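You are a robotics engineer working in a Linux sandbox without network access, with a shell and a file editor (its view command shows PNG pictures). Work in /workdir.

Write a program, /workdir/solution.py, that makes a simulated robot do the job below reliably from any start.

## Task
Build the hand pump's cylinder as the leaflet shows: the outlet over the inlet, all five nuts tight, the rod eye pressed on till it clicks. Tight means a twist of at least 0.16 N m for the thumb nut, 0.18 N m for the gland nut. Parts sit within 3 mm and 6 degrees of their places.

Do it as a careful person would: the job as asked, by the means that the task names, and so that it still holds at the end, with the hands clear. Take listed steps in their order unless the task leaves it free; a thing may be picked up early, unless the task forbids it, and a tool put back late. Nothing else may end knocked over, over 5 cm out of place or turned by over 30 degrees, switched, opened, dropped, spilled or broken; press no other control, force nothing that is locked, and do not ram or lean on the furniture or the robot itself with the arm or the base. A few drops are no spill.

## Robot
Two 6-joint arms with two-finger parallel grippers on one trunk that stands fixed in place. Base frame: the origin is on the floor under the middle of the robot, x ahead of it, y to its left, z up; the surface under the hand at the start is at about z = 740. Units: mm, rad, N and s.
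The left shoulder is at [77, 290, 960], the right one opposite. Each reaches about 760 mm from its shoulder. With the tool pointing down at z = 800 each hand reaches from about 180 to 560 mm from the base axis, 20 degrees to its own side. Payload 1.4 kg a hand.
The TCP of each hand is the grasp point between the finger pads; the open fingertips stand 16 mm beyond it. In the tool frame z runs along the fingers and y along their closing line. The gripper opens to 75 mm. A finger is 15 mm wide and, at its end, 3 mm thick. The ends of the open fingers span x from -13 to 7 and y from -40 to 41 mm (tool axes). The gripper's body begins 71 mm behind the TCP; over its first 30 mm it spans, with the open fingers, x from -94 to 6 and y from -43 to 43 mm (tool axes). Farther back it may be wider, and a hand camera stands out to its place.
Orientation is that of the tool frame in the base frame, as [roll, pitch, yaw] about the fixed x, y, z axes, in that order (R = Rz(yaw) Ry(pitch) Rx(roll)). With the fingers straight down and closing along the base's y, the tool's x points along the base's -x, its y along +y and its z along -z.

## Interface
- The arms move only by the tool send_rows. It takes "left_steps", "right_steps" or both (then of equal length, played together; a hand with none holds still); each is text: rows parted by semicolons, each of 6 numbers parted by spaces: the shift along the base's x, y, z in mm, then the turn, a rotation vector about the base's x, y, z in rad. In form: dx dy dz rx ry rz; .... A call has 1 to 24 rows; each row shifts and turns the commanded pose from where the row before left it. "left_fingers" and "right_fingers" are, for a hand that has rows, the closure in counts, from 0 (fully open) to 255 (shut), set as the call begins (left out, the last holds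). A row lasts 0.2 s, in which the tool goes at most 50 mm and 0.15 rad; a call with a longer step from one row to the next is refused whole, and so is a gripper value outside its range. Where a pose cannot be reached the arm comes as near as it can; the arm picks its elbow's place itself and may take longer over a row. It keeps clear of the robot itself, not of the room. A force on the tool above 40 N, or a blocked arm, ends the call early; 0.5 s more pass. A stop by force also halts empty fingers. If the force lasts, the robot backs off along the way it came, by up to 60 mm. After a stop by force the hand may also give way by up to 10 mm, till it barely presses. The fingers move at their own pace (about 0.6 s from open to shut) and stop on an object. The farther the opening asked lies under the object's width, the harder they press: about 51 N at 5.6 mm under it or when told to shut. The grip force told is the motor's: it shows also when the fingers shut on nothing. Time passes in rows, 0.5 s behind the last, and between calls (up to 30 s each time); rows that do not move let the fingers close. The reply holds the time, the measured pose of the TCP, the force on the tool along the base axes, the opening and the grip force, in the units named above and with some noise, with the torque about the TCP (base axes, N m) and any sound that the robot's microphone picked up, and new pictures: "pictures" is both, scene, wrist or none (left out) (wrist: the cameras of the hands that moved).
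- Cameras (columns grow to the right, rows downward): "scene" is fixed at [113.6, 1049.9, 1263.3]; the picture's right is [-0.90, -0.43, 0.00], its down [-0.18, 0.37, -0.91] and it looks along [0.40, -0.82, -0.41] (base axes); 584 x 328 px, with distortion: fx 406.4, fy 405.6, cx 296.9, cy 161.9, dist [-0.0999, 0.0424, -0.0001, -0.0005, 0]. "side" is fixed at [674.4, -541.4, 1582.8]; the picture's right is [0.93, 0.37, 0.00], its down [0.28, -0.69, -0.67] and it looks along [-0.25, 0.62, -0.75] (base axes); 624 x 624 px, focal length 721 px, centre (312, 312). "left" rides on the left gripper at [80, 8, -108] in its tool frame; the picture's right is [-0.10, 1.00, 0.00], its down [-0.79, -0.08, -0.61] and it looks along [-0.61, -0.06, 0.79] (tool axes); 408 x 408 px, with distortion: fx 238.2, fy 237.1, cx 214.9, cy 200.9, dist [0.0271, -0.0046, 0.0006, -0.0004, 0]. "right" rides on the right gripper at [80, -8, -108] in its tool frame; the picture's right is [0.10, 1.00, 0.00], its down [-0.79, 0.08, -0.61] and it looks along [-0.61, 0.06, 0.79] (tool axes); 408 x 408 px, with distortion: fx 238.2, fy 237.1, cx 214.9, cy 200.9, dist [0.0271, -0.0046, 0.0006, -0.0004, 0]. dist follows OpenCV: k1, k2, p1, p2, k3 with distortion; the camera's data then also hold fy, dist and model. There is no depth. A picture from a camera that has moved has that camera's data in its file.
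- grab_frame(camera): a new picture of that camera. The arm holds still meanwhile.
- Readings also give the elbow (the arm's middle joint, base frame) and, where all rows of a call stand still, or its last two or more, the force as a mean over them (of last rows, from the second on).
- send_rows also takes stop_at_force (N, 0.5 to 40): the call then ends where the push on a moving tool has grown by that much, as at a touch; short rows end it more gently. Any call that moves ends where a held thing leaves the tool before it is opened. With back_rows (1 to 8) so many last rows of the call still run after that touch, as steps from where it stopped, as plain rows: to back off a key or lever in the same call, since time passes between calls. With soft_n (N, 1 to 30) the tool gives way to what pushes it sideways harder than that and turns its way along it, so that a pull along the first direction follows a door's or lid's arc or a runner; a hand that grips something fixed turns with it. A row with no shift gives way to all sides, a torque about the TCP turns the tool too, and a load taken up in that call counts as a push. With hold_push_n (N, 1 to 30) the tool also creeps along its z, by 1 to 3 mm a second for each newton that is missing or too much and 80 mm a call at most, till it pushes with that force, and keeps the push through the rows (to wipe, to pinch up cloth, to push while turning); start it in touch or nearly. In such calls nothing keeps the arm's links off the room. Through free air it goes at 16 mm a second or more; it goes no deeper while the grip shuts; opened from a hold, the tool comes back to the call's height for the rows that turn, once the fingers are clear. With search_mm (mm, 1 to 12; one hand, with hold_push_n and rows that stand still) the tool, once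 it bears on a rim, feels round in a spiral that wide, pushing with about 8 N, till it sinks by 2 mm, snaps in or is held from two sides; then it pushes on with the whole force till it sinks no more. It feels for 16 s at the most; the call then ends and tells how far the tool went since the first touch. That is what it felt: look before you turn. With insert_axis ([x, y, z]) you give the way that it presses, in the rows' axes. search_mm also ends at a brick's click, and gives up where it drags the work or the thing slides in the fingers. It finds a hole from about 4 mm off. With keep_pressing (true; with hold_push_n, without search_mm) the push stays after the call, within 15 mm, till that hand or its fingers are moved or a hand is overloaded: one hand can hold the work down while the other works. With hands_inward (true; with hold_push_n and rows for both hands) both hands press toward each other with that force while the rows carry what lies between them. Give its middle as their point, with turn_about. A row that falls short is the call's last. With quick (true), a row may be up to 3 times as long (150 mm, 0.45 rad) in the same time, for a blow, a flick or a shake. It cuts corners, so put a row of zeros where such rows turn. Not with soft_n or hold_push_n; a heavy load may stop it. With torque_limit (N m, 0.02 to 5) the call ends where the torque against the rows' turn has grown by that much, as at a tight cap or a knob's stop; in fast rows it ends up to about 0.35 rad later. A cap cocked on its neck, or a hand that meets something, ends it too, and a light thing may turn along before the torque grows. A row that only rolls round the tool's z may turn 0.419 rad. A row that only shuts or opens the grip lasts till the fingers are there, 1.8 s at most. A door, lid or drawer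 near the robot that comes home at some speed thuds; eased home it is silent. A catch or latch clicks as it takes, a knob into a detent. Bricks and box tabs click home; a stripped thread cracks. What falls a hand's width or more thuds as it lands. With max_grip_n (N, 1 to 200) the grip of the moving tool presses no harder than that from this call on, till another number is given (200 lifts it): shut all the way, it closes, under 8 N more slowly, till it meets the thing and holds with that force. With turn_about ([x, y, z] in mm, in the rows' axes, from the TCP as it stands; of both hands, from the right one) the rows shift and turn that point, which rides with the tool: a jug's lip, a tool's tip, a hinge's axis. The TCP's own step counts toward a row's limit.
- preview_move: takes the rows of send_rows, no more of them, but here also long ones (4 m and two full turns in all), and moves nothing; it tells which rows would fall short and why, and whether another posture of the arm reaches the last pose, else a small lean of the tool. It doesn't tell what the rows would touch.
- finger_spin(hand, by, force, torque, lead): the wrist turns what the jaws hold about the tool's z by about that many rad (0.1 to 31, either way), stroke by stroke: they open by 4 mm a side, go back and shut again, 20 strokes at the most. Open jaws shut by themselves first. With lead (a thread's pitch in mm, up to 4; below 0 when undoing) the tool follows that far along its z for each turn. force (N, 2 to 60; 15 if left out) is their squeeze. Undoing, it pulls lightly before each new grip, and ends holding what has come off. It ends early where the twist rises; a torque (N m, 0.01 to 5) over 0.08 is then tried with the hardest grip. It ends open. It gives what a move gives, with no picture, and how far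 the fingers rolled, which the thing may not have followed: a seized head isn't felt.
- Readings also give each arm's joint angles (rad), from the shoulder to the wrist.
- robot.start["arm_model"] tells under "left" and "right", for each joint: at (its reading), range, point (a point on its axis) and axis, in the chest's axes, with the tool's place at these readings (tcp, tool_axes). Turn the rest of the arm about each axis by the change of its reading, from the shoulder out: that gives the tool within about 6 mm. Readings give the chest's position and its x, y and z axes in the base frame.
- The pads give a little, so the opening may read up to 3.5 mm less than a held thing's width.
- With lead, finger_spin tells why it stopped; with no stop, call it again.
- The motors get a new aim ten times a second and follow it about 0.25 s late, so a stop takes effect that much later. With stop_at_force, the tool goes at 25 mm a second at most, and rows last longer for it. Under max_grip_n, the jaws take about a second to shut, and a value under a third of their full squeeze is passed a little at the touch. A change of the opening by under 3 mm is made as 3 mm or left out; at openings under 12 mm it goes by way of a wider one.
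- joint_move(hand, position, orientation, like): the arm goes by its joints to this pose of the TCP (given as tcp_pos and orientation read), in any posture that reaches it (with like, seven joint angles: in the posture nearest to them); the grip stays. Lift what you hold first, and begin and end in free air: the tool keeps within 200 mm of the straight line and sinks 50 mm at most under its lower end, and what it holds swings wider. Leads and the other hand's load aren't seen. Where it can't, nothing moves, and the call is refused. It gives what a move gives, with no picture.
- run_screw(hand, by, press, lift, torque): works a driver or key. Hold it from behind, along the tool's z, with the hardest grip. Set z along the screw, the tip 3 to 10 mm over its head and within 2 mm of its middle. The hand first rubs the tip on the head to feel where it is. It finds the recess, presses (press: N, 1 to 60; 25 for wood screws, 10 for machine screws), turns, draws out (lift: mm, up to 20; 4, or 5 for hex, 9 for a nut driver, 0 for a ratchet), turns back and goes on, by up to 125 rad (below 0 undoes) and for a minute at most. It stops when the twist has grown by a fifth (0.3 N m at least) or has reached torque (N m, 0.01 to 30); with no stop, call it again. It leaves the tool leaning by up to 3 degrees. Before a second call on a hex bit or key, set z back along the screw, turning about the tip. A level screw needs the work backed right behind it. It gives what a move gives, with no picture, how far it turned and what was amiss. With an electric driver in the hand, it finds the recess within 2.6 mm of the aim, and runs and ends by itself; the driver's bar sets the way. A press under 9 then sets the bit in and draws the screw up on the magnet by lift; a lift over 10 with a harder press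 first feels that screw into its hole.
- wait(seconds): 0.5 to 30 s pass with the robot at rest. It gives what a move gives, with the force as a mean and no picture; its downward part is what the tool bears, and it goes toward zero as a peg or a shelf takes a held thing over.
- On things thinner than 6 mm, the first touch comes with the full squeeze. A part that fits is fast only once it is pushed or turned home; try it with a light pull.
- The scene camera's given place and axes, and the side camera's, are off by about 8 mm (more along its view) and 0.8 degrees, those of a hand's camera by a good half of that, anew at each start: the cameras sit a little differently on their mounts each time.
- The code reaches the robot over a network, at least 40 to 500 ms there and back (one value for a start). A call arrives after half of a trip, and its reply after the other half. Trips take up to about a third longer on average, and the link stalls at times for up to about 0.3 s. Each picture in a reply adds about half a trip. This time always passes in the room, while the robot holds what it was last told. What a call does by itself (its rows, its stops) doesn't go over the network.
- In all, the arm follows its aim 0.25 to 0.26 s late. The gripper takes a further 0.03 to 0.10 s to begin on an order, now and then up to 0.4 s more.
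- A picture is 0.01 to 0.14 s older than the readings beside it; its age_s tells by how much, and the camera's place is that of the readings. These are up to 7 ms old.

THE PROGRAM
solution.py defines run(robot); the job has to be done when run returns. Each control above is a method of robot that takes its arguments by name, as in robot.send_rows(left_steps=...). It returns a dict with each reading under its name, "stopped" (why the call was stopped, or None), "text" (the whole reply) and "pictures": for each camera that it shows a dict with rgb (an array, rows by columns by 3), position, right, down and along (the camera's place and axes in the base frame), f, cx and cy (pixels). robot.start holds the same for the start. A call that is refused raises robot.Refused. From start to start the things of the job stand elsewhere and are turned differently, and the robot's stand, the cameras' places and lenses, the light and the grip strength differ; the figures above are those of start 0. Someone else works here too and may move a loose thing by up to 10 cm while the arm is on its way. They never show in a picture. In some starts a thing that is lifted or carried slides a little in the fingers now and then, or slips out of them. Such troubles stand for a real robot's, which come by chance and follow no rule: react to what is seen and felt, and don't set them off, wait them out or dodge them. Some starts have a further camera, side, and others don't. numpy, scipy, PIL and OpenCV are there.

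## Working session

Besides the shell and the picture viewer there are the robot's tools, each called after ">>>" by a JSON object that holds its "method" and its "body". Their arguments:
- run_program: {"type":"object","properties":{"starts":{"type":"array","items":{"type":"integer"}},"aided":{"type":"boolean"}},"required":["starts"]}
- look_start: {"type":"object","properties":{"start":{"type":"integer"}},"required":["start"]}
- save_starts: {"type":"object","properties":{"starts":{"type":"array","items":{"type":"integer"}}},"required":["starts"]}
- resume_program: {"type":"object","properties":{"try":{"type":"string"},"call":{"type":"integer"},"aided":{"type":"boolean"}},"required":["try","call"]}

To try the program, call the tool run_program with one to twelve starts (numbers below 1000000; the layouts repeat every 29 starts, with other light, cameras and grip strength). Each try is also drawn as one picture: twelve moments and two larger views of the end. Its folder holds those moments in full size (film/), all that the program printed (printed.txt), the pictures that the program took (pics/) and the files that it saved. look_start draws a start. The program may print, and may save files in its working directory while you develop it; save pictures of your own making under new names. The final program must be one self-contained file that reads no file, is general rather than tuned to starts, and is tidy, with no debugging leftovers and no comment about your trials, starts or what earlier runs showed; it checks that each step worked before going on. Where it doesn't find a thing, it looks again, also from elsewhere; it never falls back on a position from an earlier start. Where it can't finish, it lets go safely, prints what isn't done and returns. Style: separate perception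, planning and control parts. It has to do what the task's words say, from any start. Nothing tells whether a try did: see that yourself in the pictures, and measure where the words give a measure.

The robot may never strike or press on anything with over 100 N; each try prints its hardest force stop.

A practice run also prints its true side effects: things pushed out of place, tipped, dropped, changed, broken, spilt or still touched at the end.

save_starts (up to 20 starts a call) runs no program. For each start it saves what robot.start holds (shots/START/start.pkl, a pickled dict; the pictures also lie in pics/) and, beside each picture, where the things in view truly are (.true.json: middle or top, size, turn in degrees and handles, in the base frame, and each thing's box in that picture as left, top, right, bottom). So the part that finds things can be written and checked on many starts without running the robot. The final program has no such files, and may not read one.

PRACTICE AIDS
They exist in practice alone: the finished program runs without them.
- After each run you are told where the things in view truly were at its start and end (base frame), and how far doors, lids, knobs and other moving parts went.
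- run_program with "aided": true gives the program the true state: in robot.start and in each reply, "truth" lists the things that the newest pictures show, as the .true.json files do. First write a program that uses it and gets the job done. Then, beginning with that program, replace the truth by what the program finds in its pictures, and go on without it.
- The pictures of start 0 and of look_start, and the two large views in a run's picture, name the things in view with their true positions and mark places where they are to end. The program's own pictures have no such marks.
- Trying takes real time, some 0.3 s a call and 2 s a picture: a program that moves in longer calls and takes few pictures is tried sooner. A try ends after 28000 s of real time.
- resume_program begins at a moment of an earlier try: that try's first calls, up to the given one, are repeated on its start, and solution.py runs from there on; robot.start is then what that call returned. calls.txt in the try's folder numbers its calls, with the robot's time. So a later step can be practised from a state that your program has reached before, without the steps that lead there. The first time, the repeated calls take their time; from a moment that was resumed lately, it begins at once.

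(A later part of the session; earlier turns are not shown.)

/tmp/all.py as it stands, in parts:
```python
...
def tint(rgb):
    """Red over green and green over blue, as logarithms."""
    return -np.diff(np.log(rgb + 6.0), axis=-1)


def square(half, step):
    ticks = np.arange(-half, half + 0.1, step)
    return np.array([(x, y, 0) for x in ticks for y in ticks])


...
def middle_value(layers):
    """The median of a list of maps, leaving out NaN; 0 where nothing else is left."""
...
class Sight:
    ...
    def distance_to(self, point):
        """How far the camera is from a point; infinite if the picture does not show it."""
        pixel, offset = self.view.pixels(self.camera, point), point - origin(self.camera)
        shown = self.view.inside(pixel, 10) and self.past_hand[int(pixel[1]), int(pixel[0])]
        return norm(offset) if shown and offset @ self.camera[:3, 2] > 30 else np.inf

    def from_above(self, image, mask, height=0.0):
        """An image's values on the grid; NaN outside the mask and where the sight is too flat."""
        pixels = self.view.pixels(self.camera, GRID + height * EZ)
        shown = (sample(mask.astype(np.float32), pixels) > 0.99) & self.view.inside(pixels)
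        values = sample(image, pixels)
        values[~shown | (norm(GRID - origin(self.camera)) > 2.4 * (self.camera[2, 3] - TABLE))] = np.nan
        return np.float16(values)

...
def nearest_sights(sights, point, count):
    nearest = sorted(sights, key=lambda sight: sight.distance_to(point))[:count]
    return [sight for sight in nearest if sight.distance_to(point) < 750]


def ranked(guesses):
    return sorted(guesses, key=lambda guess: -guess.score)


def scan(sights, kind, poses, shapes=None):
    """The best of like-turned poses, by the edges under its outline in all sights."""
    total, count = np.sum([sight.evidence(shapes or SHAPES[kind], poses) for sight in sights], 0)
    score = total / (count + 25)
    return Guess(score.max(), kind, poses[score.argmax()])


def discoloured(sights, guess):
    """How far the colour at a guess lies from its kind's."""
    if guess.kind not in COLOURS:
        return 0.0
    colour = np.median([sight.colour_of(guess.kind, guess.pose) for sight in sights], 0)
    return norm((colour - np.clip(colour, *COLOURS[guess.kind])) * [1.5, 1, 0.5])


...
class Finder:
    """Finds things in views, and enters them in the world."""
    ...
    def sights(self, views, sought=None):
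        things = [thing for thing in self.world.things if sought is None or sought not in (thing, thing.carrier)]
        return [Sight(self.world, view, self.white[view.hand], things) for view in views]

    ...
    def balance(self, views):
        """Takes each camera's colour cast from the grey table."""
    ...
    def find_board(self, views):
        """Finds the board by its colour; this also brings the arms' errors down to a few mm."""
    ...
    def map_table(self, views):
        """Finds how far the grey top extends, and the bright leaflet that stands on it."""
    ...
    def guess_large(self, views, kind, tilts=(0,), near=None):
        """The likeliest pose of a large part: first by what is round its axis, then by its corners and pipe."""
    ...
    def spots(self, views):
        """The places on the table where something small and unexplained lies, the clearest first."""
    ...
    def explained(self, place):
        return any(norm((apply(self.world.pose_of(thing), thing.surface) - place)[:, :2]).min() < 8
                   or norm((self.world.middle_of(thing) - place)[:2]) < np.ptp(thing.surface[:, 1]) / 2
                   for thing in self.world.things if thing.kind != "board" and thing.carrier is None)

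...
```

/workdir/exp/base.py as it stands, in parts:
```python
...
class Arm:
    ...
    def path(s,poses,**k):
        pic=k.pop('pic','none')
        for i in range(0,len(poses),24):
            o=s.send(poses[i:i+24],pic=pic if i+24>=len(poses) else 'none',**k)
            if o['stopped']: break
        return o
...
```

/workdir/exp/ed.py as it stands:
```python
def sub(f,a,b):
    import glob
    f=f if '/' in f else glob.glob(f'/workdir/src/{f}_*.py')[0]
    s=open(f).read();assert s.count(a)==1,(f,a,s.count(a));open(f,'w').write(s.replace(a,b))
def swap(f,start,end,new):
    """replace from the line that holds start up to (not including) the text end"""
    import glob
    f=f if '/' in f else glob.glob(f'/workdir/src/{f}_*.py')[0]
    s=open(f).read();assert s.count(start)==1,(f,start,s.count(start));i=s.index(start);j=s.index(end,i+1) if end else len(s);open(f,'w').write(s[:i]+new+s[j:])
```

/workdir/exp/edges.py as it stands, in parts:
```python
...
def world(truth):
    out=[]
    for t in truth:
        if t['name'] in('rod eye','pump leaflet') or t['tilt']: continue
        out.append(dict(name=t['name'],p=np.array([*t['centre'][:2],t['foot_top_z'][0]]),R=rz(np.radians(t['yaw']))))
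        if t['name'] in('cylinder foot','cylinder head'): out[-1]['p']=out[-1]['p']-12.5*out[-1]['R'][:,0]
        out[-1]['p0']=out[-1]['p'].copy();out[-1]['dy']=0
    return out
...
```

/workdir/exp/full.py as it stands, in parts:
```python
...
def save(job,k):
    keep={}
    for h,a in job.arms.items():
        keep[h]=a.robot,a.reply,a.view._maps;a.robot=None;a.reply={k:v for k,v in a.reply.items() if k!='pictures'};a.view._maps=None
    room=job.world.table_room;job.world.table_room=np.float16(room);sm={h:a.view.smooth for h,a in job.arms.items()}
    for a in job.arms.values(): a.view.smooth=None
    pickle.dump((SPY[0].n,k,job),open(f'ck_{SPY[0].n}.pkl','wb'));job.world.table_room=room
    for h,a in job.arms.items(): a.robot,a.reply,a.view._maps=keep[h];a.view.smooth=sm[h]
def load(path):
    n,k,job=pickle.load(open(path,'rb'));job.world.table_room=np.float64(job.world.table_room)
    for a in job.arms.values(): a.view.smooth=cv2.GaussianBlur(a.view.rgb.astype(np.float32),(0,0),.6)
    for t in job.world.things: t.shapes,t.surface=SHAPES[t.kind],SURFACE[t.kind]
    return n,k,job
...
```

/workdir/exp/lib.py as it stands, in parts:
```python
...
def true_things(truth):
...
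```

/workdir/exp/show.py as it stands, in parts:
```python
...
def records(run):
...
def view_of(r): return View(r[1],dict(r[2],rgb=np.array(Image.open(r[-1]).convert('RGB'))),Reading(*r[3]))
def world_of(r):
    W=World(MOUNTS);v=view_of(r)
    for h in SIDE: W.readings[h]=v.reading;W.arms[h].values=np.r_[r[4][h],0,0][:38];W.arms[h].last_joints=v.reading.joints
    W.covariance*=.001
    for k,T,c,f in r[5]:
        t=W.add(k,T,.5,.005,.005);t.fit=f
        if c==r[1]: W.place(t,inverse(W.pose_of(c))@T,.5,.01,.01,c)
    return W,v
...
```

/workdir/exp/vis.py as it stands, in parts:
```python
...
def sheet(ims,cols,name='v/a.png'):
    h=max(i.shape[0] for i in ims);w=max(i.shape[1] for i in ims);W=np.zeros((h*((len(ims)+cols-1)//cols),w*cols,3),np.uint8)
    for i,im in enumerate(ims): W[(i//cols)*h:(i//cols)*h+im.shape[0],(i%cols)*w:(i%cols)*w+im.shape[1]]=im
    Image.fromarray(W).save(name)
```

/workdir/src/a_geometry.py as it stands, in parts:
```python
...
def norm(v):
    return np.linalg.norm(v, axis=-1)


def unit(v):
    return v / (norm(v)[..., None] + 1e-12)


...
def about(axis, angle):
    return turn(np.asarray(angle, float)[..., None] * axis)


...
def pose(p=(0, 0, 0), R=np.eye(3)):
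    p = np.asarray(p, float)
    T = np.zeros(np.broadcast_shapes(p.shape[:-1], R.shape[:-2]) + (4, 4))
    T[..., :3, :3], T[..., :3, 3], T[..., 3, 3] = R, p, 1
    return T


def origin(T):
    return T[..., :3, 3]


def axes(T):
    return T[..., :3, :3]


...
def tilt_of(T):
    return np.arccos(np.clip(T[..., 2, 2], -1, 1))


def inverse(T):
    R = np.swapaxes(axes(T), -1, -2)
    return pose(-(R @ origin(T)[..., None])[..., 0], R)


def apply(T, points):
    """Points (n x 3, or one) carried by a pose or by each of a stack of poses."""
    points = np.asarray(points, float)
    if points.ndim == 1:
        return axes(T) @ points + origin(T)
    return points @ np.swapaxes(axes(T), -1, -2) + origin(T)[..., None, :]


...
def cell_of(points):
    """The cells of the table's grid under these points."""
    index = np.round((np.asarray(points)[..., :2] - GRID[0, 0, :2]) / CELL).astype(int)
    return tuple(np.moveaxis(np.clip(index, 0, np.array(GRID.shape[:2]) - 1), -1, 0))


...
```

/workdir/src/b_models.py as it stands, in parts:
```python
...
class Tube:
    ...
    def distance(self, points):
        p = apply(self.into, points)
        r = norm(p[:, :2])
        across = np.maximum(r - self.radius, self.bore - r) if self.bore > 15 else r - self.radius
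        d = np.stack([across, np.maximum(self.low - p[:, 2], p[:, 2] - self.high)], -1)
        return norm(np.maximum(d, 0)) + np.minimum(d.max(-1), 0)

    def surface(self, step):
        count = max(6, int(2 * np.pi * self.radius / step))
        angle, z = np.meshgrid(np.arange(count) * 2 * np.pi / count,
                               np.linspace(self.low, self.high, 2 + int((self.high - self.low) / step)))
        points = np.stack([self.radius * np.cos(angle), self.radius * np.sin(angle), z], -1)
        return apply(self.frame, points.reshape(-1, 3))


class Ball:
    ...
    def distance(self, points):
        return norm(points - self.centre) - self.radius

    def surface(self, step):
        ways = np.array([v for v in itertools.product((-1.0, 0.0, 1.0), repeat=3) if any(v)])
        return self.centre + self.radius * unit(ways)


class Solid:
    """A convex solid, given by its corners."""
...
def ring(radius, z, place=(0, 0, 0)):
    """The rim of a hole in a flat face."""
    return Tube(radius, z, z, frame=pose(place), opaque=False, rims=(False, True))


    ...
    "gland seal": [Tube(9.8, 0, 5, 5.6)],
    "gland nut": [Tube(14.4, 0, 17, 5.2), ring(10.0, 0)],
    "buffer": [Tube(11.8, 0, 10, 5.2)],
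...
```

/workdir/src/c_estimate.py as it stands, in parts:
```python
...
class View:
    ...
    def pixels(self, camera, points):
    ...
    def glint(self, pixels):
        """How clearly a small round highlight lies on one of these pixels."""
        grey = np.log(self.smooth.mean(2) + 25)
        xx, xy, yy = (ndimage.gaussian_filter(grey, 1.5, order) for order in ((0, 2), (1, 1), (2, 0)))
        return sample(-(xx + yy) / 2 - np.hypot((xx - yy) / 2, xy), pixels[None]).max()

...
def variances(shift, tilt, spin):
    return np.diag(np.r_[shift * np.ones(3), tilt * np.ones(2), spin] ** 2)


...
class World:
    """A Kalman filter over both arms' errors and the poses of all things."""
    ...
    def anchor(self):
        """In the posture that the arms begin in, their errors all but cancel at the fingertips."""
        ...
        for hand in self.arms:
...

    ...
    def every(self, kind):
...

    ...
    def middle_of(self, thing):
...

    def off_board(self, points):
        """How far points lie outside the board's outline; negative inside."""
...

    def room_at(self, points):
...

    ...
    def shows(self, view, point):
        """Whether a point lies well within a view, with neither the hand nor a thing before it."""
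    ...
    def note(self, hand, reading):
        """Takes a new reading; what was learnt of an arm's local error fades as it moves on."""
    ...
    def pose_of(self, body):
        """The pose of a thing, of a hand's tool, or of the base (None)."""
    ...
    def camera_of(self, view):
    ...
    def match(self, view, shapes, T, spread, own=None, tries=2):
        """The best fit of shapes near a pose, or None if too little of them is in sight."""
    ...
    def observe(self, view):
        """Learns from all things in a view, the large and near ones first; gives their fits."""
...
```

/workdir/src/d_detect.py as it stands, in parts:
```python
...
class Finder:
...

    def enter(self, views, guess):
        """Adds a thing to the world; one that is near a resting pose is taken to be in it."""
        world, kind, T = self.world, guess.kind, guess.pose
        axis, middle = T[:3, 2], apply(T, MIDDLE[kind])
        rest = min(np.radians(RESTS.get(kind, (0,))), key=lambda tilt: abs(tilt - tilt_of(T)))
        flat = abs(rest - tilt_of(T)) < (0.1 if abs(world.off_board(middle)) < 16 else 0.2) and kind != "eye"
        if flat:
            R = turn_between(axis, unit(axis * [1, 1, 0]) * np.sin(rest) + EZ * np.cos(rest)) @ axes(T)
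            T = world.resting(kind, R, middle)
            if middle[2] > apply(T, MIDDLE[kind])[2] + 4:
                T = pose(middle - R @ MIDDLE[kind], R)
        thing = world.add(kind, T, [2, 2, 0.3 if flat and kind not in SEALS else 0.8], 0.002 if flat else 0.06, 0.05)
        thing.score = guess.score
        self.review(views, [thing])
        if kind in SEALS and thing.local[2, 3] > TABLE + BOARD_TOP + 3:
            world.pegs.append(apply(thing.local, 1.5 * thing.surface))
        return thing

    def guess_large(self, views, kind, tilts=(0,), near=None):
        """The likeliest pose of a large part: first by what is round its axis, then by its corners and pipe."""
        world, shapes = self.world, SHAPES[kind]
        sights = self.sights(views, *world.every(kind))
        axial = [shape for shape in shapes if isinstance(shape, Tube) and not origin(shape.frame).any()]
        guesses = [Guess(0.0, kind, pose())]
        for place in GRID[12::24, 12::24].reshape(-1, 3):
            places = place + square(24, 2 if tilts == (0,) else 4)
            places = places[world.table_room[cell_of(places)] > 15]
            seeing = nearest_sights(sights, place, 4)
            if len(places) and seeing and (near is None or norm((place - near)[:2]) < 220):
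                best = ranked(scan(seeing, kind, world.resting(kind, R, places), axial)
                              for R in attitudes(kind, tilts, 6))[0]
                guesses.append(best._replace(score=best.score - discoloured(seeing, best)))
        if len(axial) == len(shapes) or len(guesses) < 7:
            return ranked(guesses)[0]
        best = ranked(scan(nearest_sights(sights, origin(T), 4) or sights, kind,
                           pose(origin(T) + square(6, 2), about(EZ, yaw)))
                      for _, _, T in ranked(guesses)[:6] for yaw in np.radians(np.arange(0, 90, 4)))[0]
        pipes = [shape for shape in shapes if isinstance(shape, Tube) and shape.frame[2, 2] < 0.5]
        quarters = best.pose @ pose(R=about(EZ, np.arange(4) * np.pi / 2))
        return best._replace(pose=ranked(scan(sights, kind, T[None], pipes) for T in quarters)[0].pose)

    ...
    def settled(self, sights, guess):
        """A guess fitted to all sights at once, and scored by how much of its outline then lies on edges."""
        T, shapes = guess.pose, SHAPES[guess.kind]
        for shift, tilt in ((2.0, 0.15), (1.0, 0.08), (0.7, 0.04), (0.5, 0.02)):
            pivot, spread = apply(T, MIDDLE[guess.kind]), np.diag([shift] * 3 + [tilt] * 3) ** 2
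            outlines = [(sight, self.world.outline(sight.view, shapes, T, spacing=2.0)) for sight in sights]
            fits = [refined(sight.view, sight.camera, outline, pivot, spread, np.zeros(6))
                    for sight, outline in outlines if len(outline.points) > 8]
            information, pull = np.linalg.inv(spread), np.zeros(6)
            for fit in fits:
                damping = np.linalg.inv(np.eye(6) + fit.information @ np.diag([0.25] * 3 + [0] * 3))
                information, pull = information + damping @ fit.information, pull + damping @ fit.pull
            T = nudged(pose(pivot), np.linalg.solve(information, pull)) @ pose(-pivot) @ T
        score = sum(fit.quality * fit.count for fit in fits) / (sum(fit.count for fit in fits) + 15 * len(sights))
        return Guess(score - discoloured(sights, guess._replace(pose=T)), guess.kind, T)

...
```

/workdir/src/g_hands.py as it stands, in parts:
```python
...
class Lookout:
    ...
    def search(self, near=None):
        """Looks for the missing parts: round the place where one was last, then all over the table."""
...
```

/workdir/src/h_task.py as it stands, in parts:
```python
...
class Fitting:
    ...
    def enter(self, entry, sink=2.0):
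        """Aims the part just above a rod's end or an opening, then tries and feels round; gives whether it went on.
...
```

```bash
cd /workdir/exp; cat > sv2.py <<'EOF'
"""offline survey on tour views"""
from show import *
cv2.setNumThreads(1)
RUNS=[os.path.basename(d) for d in sorted(glob.glob('/workdir/runs/035_start*'))+sorted(glob.glob('/workdir/runs/037_start*'))]
def truth_of(R):
    out=[]
    for r in R:
        for k,T,t in true_things(r[6]):
            if not any(o[0]==k and norm(origin(o[1])-origin(T))<5 for o in out): out.append((k,T,t))
    return out
def begin(run,table=True):
    R=[r for r in records(run)];first=next((int(l.split()[0]) for l in open(f'/workdir/runs/{run}/log.txt') if 'large' in l),23)
    R=[r for r in R if r[0]<=first];views=[view_of(r) for r in R];W=World(MOUNTS)
    q0=np.array([.51,.215,1.63,1.3,1.56,.5])
    for h in SIDE: W.note(h,Reading(q0,np.zeros(6),75.))
    W.anchor()
    for v in views: W.observe(v)
    F=Finder(W);F.balance(views);F.find_board(views)
    if table: F.map_table(views)
    return W,F,views,truth_of(R)
def err(T,kind,p):
    c=[origin(P) for k,P,t in T if k==kind];return min((p-x for x in c),key=norm) if c else np.full(3,np.nan)
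if __name__=='__main__':
    for run in sys.argv[2:] or RUNS[int(sys.argv[1])::2]:
        W,F,views,T=begin(run);o=f"{run} board {err(T,'board',origin(W.the('board').local))[:2].round()}"
        for kind in LARGE:
            for tilt in RESTS.get(kind,(0,)):
                g=F.guess_large(views,kind,(tilt,));c=[np.array(t['centre']) for k,P,t in T if k==kind];e=min([norm((apply(g.pose,MIDDLE[kind])-x)[:2]) for x in c]+[999]);o+=f' {kind}{tilt or ""} {g.score:.2f}'+(' ok' if e<25 else f' BAD{e:.0f}')
                if e<25: F.enter(views,g);break
        S=[s for s in F.spots(views) if not F.explained(s)];o+=f' spots {len(S)} miss:'
        for k,P,t in T:
            if k not in LARGE+['board']:
                d=norm((np.array(S)-t['centre'])[:,:2]);i=d.argmin()
                if d[i]>(32 if k=='barrel seal' else 15): o+=f' {k}({d[i]:.0f})'
                elif i>13: o+=f' {k}#{i}'
        print(o,flush=True)
EOF
export OMP_NUM_THREADS=1; time (python sv2.py 0 > /tmp/a0 2>&1 & python sv2.py 1 > /tmp/a1 2>&1; wait); cat /tmp/a0 /tmp/a1 | sort
```

```text
Still running in the background as job /tmp/bash_jobs.1000/b1097ba5d036 (pid 13906).
```

```bash
cat /tmp/bash_jobs.1000/b1097ba5d036/stdout /tmp/bash_jobs.1000/b1097ba5d036/stderr | cut -c1-230
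```

```text
035_start0 board [ 2. -5.] foot 0.51 ok head 0.51 ok piston 0.52 ok barrel 0.31 ok spots 31 miss:
035_start1 board [1. 0.] foot 0.50 ok head 0.57 ok piston 0.55 ok barrel 0.29 ok spots 31 miss:
035_start2 board [2. 4.] foot 0.42 ok head 0.54 ok piston 0.40 ok barrel 0.29 ok spots 31 miss: gland nut(17)
035_start3 board [2. 1.] foot 0.44 ok head 0.55 ok piston 0.55 ok barrel 0.35 ok spots 31 miss: ball#15
035_start4 board [0. 2.] foot 0.39 ok head 0.15 BAD310 piston 0.47 ok barrel 0.20 ok spots 32 miss: ball#17 gland nut#16
035_start5 board [-2.  5.] foot 0.49 ok head 0.48 ok piston 0.52 ok barrel 0.27 ok spots 31 miss: eye(19)
035_start6 board [-0. -1.] foot 0.46 ok head 0.51 ok piston 0.50 ok barrel 0.26 ok spots 29 miss:
035_start7 board [2. 2.] foot 0.47 ok head 0.10 BAD396 piston 0.51 ok barrel 0.33 ok spots 31 miss: ball#18 gland nut#15
035_start8 board [4. 4.] foot 0.43 ok head 0.47 ok piston 0.39 ok barrel 0.28 ok spots 30 miss: eye#16
035_start9 board [ 1. -4.] foot 0.48 ok head 0.52 ok piston 0.45 ok barrel 0.23 ok spots 30 miss:
037_start10 board [1. 0.] foot 0.48 ok head 0.51 ok piston 0.50 ok barrel 0.18 ok spots 32 miss: ball#23 gland nut#15
037_start11 board [ 2. -5.] foot 0.45 ok head 0.55 ok piston 0.46 ok barrel 0.33 ok spots 30 miss: gland nut#15
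037_start12 board [1. 4.] foot 0.42 ok head 0.54 ok piston 0.41 ok barrel 0.20 ok spots 31 miss: ball#16
037_start13 board [2. 3.] foot 0.44 ok head 0.04 BAD233 piston 0.49 ok barrel 0.21 BAD149 barrel90 0.35 BAD205 spots 31 miss: ball#16 gland nut#17
037_start14 board [ 0. -1.] foot 0.43 ok head 0.52 ok piston 0.49 ok barrel 0.31 ok spots 32 miss:
037_start15 board [ 1. -3.] foot 0.47 ok head 0.08 BAD535 piston 0.49 ok barrel 0.25 ok spots 32 miss: gland nut#14
037_start16 board [ 1. -1.] foot 0.46 ok head 0.49 ok piston 0.52 ok barrel 0.38 ok spots 29 miss:
037_start17 board [ 3. -3.] foot 0.49 ok head 0.10 BAD367 piston 0.45 ok barrel 0.28 ok spots 32 miss: ball#19 buffer#16 thumb nut#18
037_start18 board [0. 3.] foot 0.49 ok head 0.09 BAD236 piston 0.50 ok barrel 0.23 ok spots 31 miss: ball#14 buffer#15
037_start19 board [-1.  2.] foot 0.39 ok head 0.07 BAD30 piston 0.22 BAD555 piston97 0.36 BAD146 barrel 0.22 ok spots 32 miss: ball#18 gland nut#17

real	13m16.153s
user	20m48.281s
sys	0m17.599s
```

```bash
cd /workdir/exp; cat >> sv2.py <<'EOF'
def cached(run):
    p=f'/tmp/sv_{run}.pkl'
    if not os.path.exists(p):
        W,F,views,T=begin(run);pickle.dump((W,F,len(views),T),open(p,'wb'));return W,F,views,T
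    W,F,n,T=pickle.load(open(p,'rb'));return W,F,[view_of(r) for r in records(run)[:n]],T
EOF
cat > q12.py <<'EOF'
from sv2 import *
for run in sys.argv[1:]:
    t0=time.time();W,F,views,T=cached(run);P=[P for k,P,t in T if k=='head'][0];S=F.sights(views);see=nearest_sights(S,origin(P),4);sh=SHAPES['head']
    poses=pose(origin(P)+square(8,2),axes(P))
    print(run,origin(P),W.room_at(origin(P)),[s.distance(origin(P)[None]+20*EZ) for s in W.fixtures],len(see),[round(scan(see,'head',poses,x).score,2) for x in (sh,sh[1:2],sh[1:3],sh[:2])],[round(s.distance_to(origin(P))) for s in see],time.time()-t0)
EOF
export OMP_NUM_THREADS=1; python q12.py 037_start15 037_start17 035_start4 037_start16 & python q12.py 037_start13 037_start18 035_start7 037_start19; wait
```

```text
037_start15 [642.23 354.4  740.  ] 124.85191228010886 [array([372.1])] 4 [np.float64(0.43), np.float64(0.39), np.float64(0.23), np.float64(0.49)] [458, 523, 553, 576] 5.772695779800415
037_start17 [406.81 154.18 740.  ] 112.17842929904127 [array([341.9])] 4 [np.float64(0.58), np.float64(0.47), np.float64(0.23), np.float64(0.58)] [370, 371, 371, 380] 5.943057537078857
035_start4 [335.16 473.84 740.  ] 146.32839779072276 [array([266.89])] 3 [np.float64(0.57), np.float64(0.41), np.float64(0.22), np.float64(0.54)] [372, 385, 446] 5.589765310287476
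037_start16 [325.74 311.38 740.  ] 101.92153844992725 [array([397.98])] 4 [np.float64(0.57), np.float64(0.46), np.float64(0.22), np.float64(0.59)] [339, 356, 358, 378] 5.381362438201904
037_start13 [439.77 463.52 740.  ] 200.5691900566984 [array([170.89])] 4 [np.float64(0.6), np.float64(0.47), np.float64(0.21), np.float64(0.58)] [410, 428, 428, 444] 6.183459997177124
037_start18 [659.35 339.11 740.  ] 219.20766409959302 [array([156.51])] 4 [np.float64(0.46), np.float64(0.4), np.float64(0.23), np.float64(0.48)] [461, 526, 533, 570] 6.205282211303711
035_start7 [349.48 236.67 740.  ] 102.0 [array([390.85])] 4 [np.float64(0.62), np.float64(0.46), np.float64(0.21), np.float64(0.62)] [333, 353, 354, 378] 5.515218257904053
037_start19 [349.7  195.15 740.  ] 126.39620247459969 [array([-20.])] 4 [np.float64(0.38), np.float64(0.0), np.float64(0.0), np.float64(0.4)] [339, 341, 351, 354] 5.268226385116577
```

```bash
cd /workdir/exp; sed -n 20,45p ../src/b_models.py; cat > q13.py <<'EOF'
from sv2 import *
ims=[]
for run in sys.argv[1:]:
    W,F,views,T=cached(run)
    pic=cv2.GaussianBlur(middle_value([s.from_above(s.colours,s.past_hand) for s in F.sights(views)]),(0,0),1.5)
    im=np.clip(pic*1.2,0,255).astype(np.uint8).copy()
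    level, grey = pic.mean(-1), norm(tint(pic)) < 0.2;level /= np.median(level[grey & (level > 25)]);bright = (level > 1.3) & (norm(tint(pic) - 0.07) < 0.2)
    im[bright&~ndimage.binary_erosion(bright)]=(0,0,255)
    im[(W.table_room>0)&(W.table_room<3)]=(0,255,0)
    for s in W.fixtures:
        for p in s.surface(10.): im[cell_of(p)]=(255,0,0)
    im=im[::-1,::-1].copy();cv2.putText(im,run,(3,14),0,.5,(255,255,0));ims.append(im)
    print([ (t['name'],t['centre'],t.get('yaw'),t.get('size')) for r in records(run)[:23] for t in r[6] if 'leaf' in t['name']][:1])
sheet(ims,2)
EOF
python q13.py 037_start19 037_start13; grep -h -A12 -i leaflet ../shots/19/pics/*scene.true.json | tr -d ' \n' | cut -c1-300
```

```text
class Tube:
    """A cylinder, bored or solid, round the z axis of its frame."""

    def __init__(self, radius, low, high, bore=0.0, frame=pose(), opaque=True, rims=(True, True)):
        self.radius, self.low, self.high, self.bore = radius, low, high, bore
        self.frame, self.into, self.opaque, self.rims = frame, inverse(frame), opaque, rims

    def edges(self, eye, step):
        """Points and directions of the outline that an eye at this place sees."""
        eye, pieces = apply(self.into, eye), []

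        def rim(radius, z, whole):
            count = max(10, int(2 * np.pi * radius / step))
            angle = (np.arange(count) + 0.5) * 2 * np.pi / count
            out = np.c_[np.cos(angle), np.sin(angle), 0 * angle]
            out = out if whole else out[out @ eye > radius]
            pieces.append((radius * out + z * EZ, np.cross(EZ, out)))

        ends = (self.low, eye[2] < self.low), (self.high, eye[2] > self.high)
        for shown, (z, facing) in zip(self.rims, ends):
            if shown:
                rim(self.radius, z, facing or not self.opaque)
                if self.bore and facing:
                    rim(self.bore, z, True)
        if norm(eye[:2]) > 1.05 * self.radius and self.high > self.low:
            for sign in (1, -1):
[]
[]
```

View /workdir/v/a.png

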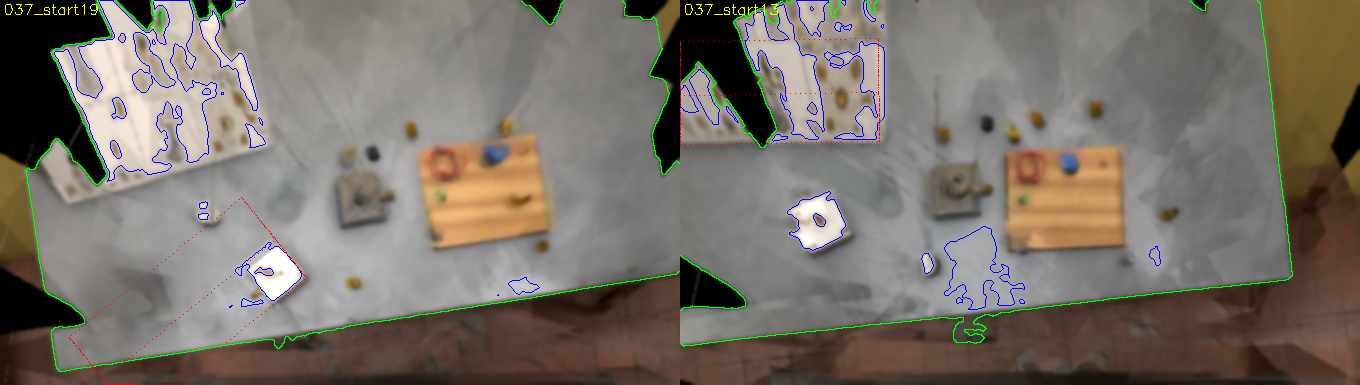

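```bash
cd /workdir/exp; cat > /tmp/e2.py <<'EOF'
from ed import *
swap('d','        bright = (level > 1.3)','    def enter(self, views','''        pale = (level > 0.8) & (norm(tint(picture) - 0.07) < 0.2)
        self.find_leaflet(level, pale & (self.world.table_room > 12) & (self.world.off_board(GRID) > 20))

    def find_leaflet(self, level, mask):
        """Takes the longest straight step up in the table's brightness for the leaflet's front edge."""
        step = np.stack([ndimage.gaussian_filter(np.log(level + 0.1), 2.0, order) for order in ((1, 0), (0, 1))], -1)
        rim = mask & (norm(step) > 0.025)
        points, normals, best = GRID[rim], np.c_[unit(step[rim]), np.zeros(rim.sum())], (0, None)
        for R in about(EZ, np.radians(np.arange(-80, 81.0))):
            local = points[normals @ R[:, 0] > 0.95] @ R
            lined = abs(local[:, None, 0] - np.arange(300, 950, 2.0)) < 3
            if lined.sum(0).max() > best[0]:
                best = lined.sum(0).max(), R, local[lined[:, lined.sum(0).argmax()]]
        self.dbg = best[0]
        if best[0] > 170:
            _, R, edge = best
            edge = edge[(abs(edge[:, None, 1] - edge[:, 1]) < 40).sum(1) > 35]
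            front, first, last = edge[:, 0].mean(), edge[:, 1].min(), edge[:, 1].max()
            self.world.fixtures = [Solid([R @ [front + x, y, TABLE + z] for x, z in LEAFLET_SECTION
                                          for y in (first - 12, max(last, first + LEAFLET_WIDTH) + 12)])]
            self.world.table_room[self.world.fixtures[0].distance(GRID.reshape(-1, 3) + EZ).reshape(rim.shape) < 0] = 0

''')
sub('d','isinstance(shape, Tube) and not origin(shape.frame).any()]','isinstance(shape, Tube) and shape.high > 9 and not origin(shape.frame).any()]')
sub('d','for _, _, T in ranked(guesses)[:6]','for _, _, T in ranked(guesses[1:])[:10]')
sub('d','len(guesses) < 7','len(guesses) < 2')
EOF
PYTHONPATH=. python /tmp/e2.py; rm /tmp/sv_*.pkl; cat > q14.py <<'EOF'
from sv2 import *
for run in RUNS[int(sys.argv[1])::2]:
    W,F,views,T=cached(run);B=inverse(W.the('board').local)
    if not W.fixtures: print(run,F.dbg,'none');continue
    c=W.fixtures[0].corners;print(run,F.dbg,c[0,:2].round(),c[1,:2].round(),round(norm(c[1]-c[0])),round(norm(c[0]-origin(W.the('board').local))))
    pic=middle_value([s.from_above(s.colours,s.past_hand) for s in F.sights(views)]);im=np.clip(pic*1.2,0,255).astype(np.uint8).copy()
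    for p in W.fixtures[0].surface(4.): cv2.circle(im,tuple(map(int,cell_of(p)[::-1])),1,(255,0,0),-1)
    im=cv2.resize(im[::-1,::-1][:,:400],None,fx=.6,fy=.6,interpolation=cv2.INTER_AREA);cv2.putText(im,run,(3,14),0,.5,(255,255,0));Image.fromarray(im).save(f'/tmp/m_{run}.png')
EOF
export OMP_NUM_THREADS=1; python q14.py 0 & python q14.py 1; wait; python -c "
from lib import *
sheet([np.array(Image.open(f)) for f in sorted(glob.glob('/tmp/m_*.png'))],5)"
```

```text
035_start0 505 [673. 257.] [580. 697.] 450 424
035_start2 425 [670. 349.] [578. 784.] 444 355
035_start4 570 [644. 295.] [558. 735.] 448 350
035_start6 471 [711. 184.] [650. 623.] 444 413
035_start8 626 [642. 248.] [579. 691.] 448 402
037_start10 608 [637. -22.] [768. 405.] 446 398
037_start12 616 [733. 169.] [618. 598.] 444 331
037_start14 591 [687. 129.] [756. 568.] 445 343
037_start16 612 [788. 125.] [688. 558.] 444 374
037_start18 544 [716. 109.] [911. 508.] 444 393
035_start1 593 [ 625. -149.] [826. 247.] 444 252
035_start3 630 [617.  95.] [562. 539.] 447 344
035_start5 575 [718. -50.] [891. 359.] 444 387
035_start7 629 [766.  54.] [735. 500.] 447 363
035_start9 402 [675. 231.] [582. 666.] 444 325
037_start11 624 [622. 202.] [400. 587.] 444 351
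037_start13 525 [610. 344.] [610. 788.] 444 372
037_start15 390 [ 719. -171.] [993. 179.] 444 305
037_start17 651 [ 684. -194.] [787. 254.] 460 358
037_start19 614 [605. 205.] [482. 632.] 445 423
```

View /workdir/v/a.png

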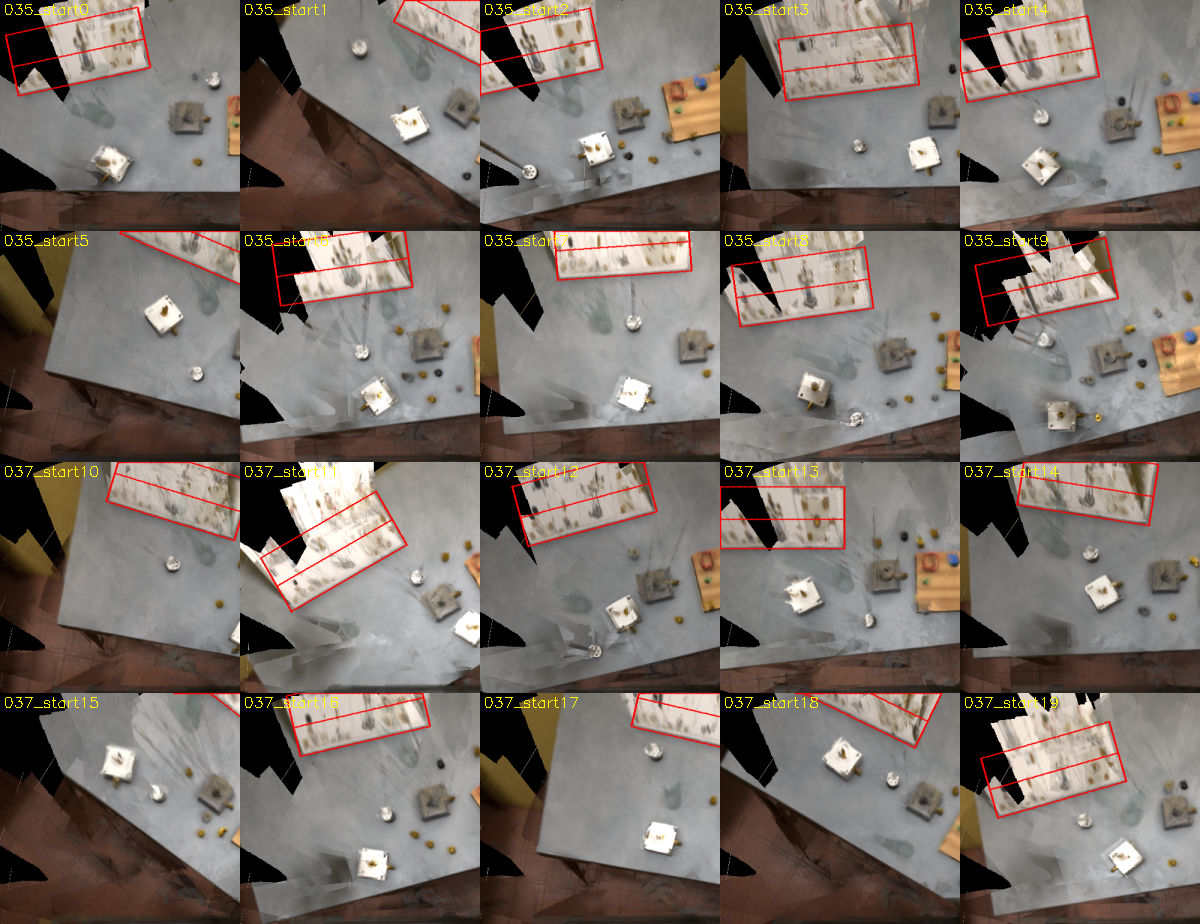

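```bash
cd /workdir/exp; cat > q15.py <<'EOF'
from sv2 import *
import re
for run in RUNS:
    R=records(run);T=truth_of([r for r in R if r[0]<=23]);L=open(f'../runs/{run}/log.txt').read().split('have')[0]
    S=[(int(m[1]),np.array(m[2].split(),float),m[3]) for m in re.finditer(r'(\d+) +spot \[(.*?)\] (.*)',L)];o=''
    for k,P,t in T:
        if k in LARGE+['board']: continue
        n,p,g=min(S,key=lambda s:norm((s[1]-t['centre'])[:2]));d=norm((p-t['centre'])[:2]);g=eval(g)
        if k=='ball' or d>35 or g[0][0]!=k or g[0][1]<.52: o+=f"\n    {k} {np.round(t['centre'])} t{t['tilt']} @{n} d{d:.0f} {g[:2] if d<36 else ''}"
    print(run,len(S),o)
EOF
python q15.py
```

```text
035_start0 12 
    ball [638. 112. 749.] t0 @57 d8 [('ball', 0.43, 0), ('gland nut', 0.3, 163)]
035_start1 11 
    ball [ 265. -294.  749.] t0 @48 d2 [('ball', 0.43, 0), ('gland nut', 0.2, 88)]
035_start2 30 
    ball [389.  28. 749.] t0 @42 d9 [('ball', 0.33, 0), ('gland nut', 0.28, 162)]
035_start3 14 
    ball [ 449. -328.  761.] t0 @65 d11 [('ball', 0.52, 1), ('gland nut', 0.26, 129)]
035_start4 11 
    ball [ 384. -120.  749.] t0 @53 d2 [('ball', 0.4, 1), ('gland nut', 0.21, 7)]
035_start5 11 
    ball [ 419. -120.  749.] t0 @40 d8 [('ball', 0.48, 0), ('gland nut', 0.24, 90)]
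035_start6 12 
    ball [373.  29. 749.] t0 @65 d10 [('ball', 0.48, 0), ('gland nut', 0.18, 91)]
035_start7 12 
    ball [ 360. -228.  749.] t0 @53 d3 [('ball', 0.45, 0), ('gland nut', 0.23, 3)]
035_start8 15 
    ball [338.  38. 749.] t0 @42 d4 [('ball', 0.45, 0), ('gland nut', 0.24, 3)]
    buffer [ 713. -111.  745.] t0 @51 d3 [('buffer', 0.42, 1), ('buffer', 0.42, 93)]
035_start9 11 
    ball [617.  97. 749.] t0 @54 d8 [('ball', 0.47, 0), ('gland nut', 0.25, 83)]
037_start10 23 
    ball [ 547. -299.  749.] t0 @86 d1 [('ball', 0.49, 0), ('gland nut', 0.24, 164)]
037_start11 10 
    ball [ 382. -136.  749.] t0 @47 d4 [('ball', 0.47, 0), ('gland nut', 0.24, 12)]
    gland nut [ 465. -176.  760.] t0 @51 d66 
037_start12 15 
    ball [ 649. -208.  749.] t0 @65 d5 [('ball', 0.52, 1), ('gland nut', 0.21, 82)]
037_start13 16 
    ball [ 374. -133.  749.] t0 @72 d1 [('ball', 0.46, 0), ('gland nut', 0.26, 163)]
    gland nut [403.  70. 760.] t0 @41 d87 
037_start14 31 
    ball [ 351. -164.  749.] t0 @54 d9 [('ball', 0.35, 3), ('gland nut', 0.19, 172)]
037_start15 30 
    ball [ 338. -298.  749.] t0 @58 d2 [('ball', 0.33, 0), ('gland nut', 0.23, 90)]
    gland seal [460. -86. 762.] t0 @43 d6 [('gland seal', 0.25, 11), (None, 0.0, False)]
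037_start16 11 
    ball [691. -69. 749.] t0 @48 d7 [('ball', 0.48, 0), ('gland nut', 0.24, 89)]
037_start17 31 
    ball [ 632. -135.  749.] t0 @81 d6 [('ball', 0.38, 0), ('gland nut', 0.28, 90)]
    thumb nut [ 278. -466.  747.] t0 @73 d4 [('thumb nut', 0.49, 6), ('gland nut', 0.36, 87)]
    gland nut [ 426. -462.  748.] t180 @68 d8 [('gland nut', 0.5, 168), ('gland nut', 0.47, 16)]
037_start18 31 
    ball [ 525. -157.  749.] t0 @72 d8 [('ball', 0.26, 0), ('gland nut', 0.25, 169)]
    buffer [ 427. -268.  752.] t48 @75 d8 [('buffer', 0.48, 21), ('buffer', 0.38, 15)]
    eye [ 592. -133.  749.] t90 @44 d6 [('gland nut', 0.21, 160), ('gland nut', 0.05, 11)]
037_start19 32 
    ball [ 420. -121.  761.] t0 @131 d16 [('ball', 0.34, 0), ('gland nut', 0.29, 166)]
    barrel seal [ 557. -132.  762.] t0 @52 d35 [('barrel seal', 0.76, 0), ('gland nut', 0.26, 7)]
    gland seal [ 495. -126.  762.] t0 @47 d13 [('gland seal', 0.5, 9), ('gland nut', 0.27, 12)]
    eye [ 635. -251.  749.] t90 @60 d17 [('thumb nut', 0.47, 86), ('gland nut', 0.29, 5)]
```

```bash
cd /workdir/exp; cat > q16.py <<'EOF'
"""q16.py run:call:kind ... crops of the two last near views of a true thing"""
from sv2 import *
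def pair(run,n,kind,count=2):
    R=[r for r in records(run) if r[0]<=n];T=truth_of([r for r in R if r[0]<=23]);c=np.array([t['centre'] for k,P,t in T if k==kind][0]);W,_=world_of(R[-1]);V=[]
    for r in R[::-1][:8]:
        v=view_of(r)
        if W.shows(v,c) and norm(origin(W.camera_of(v))-c)<300: V.append(v)
    return W,V[:count],c
if __name__=='__main__':
    ims=[]
    for a in sys.argv[1:]:
        run,n,kind=a.split(':');W,V,c=pair(run,int(n),kind.replace('_',' '))
        for v in V:
            u=np.clip(v.pixels(W.camera_of(v),c).astype(int),36,408-36);im=cv2.resize((255*(v.rgb[u[1]-36:u[1]+36,u[0]-36:u[0]+36]/255)**.7).astype(np.uint8),None,fx=3,fy=3,interpolation=cv2.INTER_CUBIC);cv2.putText(im,a[9:],(3,14),0,.5,(255,255,0));ims.append(im)
    sheet(ims,6)
EOF
python q16.py 035_start2:42:ball 037_start14:54:ball 037_start15:58:ball 037_start18:72:ball 037_start19:131:ball 037_start16:48:ball 037_start15:43:gland_seal 037_start18:44:eye 037_start19:60:eye 037_start17:68:gland_nut 037_start18:75:buffer 035_start8:51:buffer
```

```text
(no output)
```

View /workdir/v/a.png

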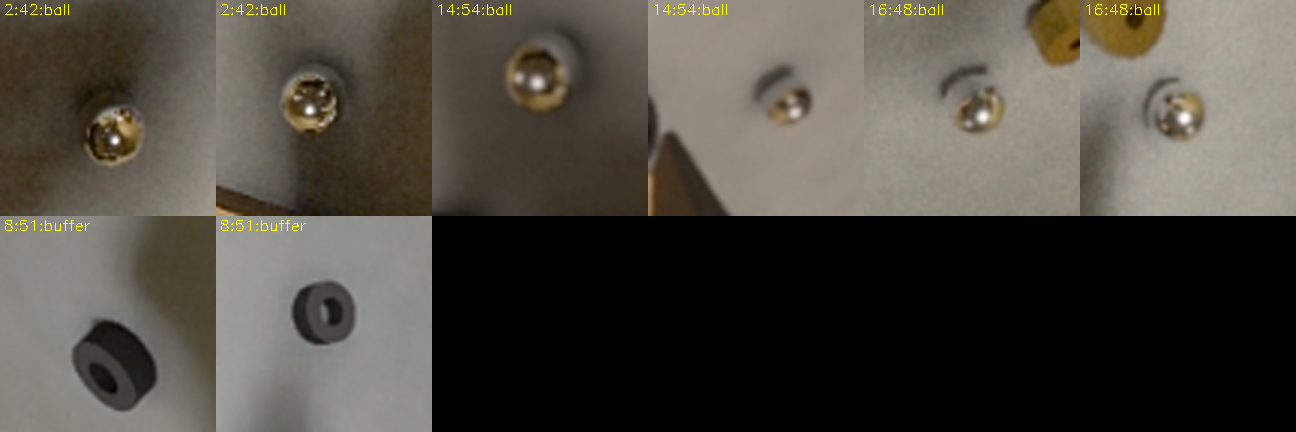

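```bash
cd /workdir/exp; grep -h "spot" ../runs/03[357]*/log.txt | grep -o "('ball', ([0-9.]*)" | sort | uniq -c | awk '{printf "%s:%s ",$3,$1}'; cat > q17.py <<'EOF'
from sv2 import *
import re,collections
G=collections.defaultdict(list)
for run in RUNS:
    R=records(run);T=truth_of([r for r in R if r[0]<=23]);n=int(re.search(r'(\d+) have',open(f'../runs/{run}/log.txt').read())[1]);R=[r for r in R if 23<r[0]<=n];W,_=world_of(R[-1]);V=[view_of(r) for r in R]
    rng=np.random.default_rng(0)
    for k,c in [(k,np.array(t['centre'])) for k,P,t in T if k not in LARGE+['board']]+[('none',np.array([rng.uniform(350,600),rng.uniform(-300,200),749])) for i in range(5)]:
        g=[v.glint(v.pixels(W.camera_of(v),c+square(5,.5))) for v in V if W.shows(v,c) and norm(origin(W.camera_of(v))-c)<330][-2:]
        if len(g)==2: G[k].append(np.mean(g))
for k in G: print(k,np.percentile(G[k],[0,10,50,90,100]).round(3)*100)
EOF
python q17.py
```

```text
(0.0):4 (0.01):2 (0.02):2 (0.03):3 (0.04):4 (0.05):6 (0.06):10 (0.07):2 (0.08):9 (0.09):1 (0.1):8 (0.11):11 (0.12):8 (0.13):6 (0.14):5 (0.15):3 (0.16):7 (0.17):4 (0.18):7 (0.19):7 (0.2):8 (0.21):3 (0.22):4 (0.23):1 (0.24):7 (0.25):2 (0.26):2 (0.27):5 (0.28):1 (0.29):3 (0.31):2 (0.32):2 (0.33):4 (0.34):1 (0.35):3 (0.36):3 (0.38):1 (0.39):3 (0.4):2 (0.41):1 (0.42):3 (0.43):3 (0.45):2 (0.46):2 (0.47):2 (0.48):4 (0.49):2 (0.51):1 (0.52):2 Traceback (most recent call last):
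  File "/workdir/exp/q17.py", line 5, in <module>
    R=records(run);T=truth_of([r for r in R if r[0]<=23]);n=int(re.search(r'(\d+) have',open(f'../runs/{run}/log.txt').read())[1]);R=[r for r in R if 23<r[0]<=n];W,_=world_of(R[-1]);V=[view_of(r) for r in R]
                                                                ~~~~~~~~~~~~~~~~~~~~~~~~~~~~~~~~~~~~~~~~~~~~~~~~~~~~~~~~~~~~~~^^^
TypeError: 'NoneType' object is not subscriptable
```

```bash
cd /workdir/exp; sed -i "s/(\\\\d+) have'/(\\\\d+) (have|!!)'/" q17.py; python q17.py
```

```text
barrel seal [0.3 0.4 0.6 1.1 1.2]
disc [0.5 1.8 2.5 3.4 3.8]
gland seal [0.3 1.7 3.  3.8 4.2]
buffer [0.1 0.3 1.8 3.  3.9]
thumb nut [-0.4  0.3  0.7  1.6  4.7]
gland nut [0.  0.2 0.7 2.  3.5]
eye [0.3 0.7 1.4 2.  2.2]
none [0.1 0.2 0.3 0.8 2.9]
ball [ 0.1  1.6  7.   9.  11.3]
```

```bash
cd /workdir/exp; cat > /tmp/e3.py <<'EOF'
from ed import *
sub('d','''        return Guess(score - discoloured(sights, guess._replace(pose=T)), guess.kind, T)''','''        if guess.kind == "ball":
            glints = [sight.view.glint(sight.view.pixels(sight.camera, pivot + square(5, 0.5))) for sight in sights]
            score += 2 * np.minimum(glints, 0.07).mean() - 0.05
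        return Guess(score - discoloured(sights, guess._replace(pose=T)), guess.kind, T)''')
sub('b','ring(10.0, 0)]','ring(11.1, 0)]')
EOF
PYTHONPATH=. python /tmp/e3.py; cat > q18.py <<'EOF'
from sv2 import *
import re
for run in ['037_start17','037_start10','037_start12','035_start1','035_start3']:
    R=records(run);L=open(f'../runs/{run}/log.txt').read()
    for kind in ('gland nut','thumb nut'):
      for n in [int(x) for x in re.findall(r'(\d+) +hover '+kind,L)][:2]:
        i=[r[0] for r in R].index(n);o=''
        for r in R[i:i+3]:
            W,v=world_of(r)
            if not W.every(kind): continue
            t=min(W.every(kind),key=lambda t:norm(W.middle_of(t)-origin(W.pose_of(v.hand))));P=W.pose_of(t)
            f=[W.match(v,t.shapes,X,variances(1.,.03,.01),t) for X in (P,P@pose(2*MIDDLE[kind],about(EX,np.pi)))];o+=f' @{r[0]} t{np.degrees(tilt_of(P)):.0f} '+'/'.join(f'{x.quality:.2f}' for x in f if x)
        print(run,kind,o)
EOF
python q18.py
```

```text
037_start17 gland nut  @1155 t0 0.68/0.73 @1163 t1 0.76/0.83 @1164 t0 0.69/0.67
037_start17 gland nut  @1170 t0 0.58/0.69 @1172 t0 0.62/0.71 @1173 t0 0.61/0.68
037_start17 thumb nut  @111 t90 0.67/0.76 @134 t0  @136 t0 0.83/0.54
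037_start17 thumb nut  @591 t0 0.83/0.53 @593 t0 0.84/0.59 @596 t0 0.80/0.52
037_start10 gland nut  @846 t0 0.77/0.57 @858 t1 0.87/0.60 @859 t1 0.86/0.60
037_start10 gland nut  @865 t0 0.57/0.45 @870 t2 0.71/0.60 @871 t1 0.79/0.63
037_start10 thumb nut  @88 t0 0.86/0.54 @93 t1 0.86/0.57 @94 t0 0.88/0.65
037_start10 thumb nut  @343 t0 0.90/0.53 @352 t1 0.90/0.65 @353 t0 0.83/0.57
037_start12 gland nut  @897 t0 0.76/0.56 @899 t0 0.75/0.56 @900 t0 0.72/0.54
037_start12 thumb nut  @67 t0 0.73/0.48 @72 t0 0.70/0.51 @73 t0 0.74/0.45
037_start12 thumb nut  @333 t0 0.61/0.40 @342 t0 0.73/0.46 @343 t0 0.87/0.60
```

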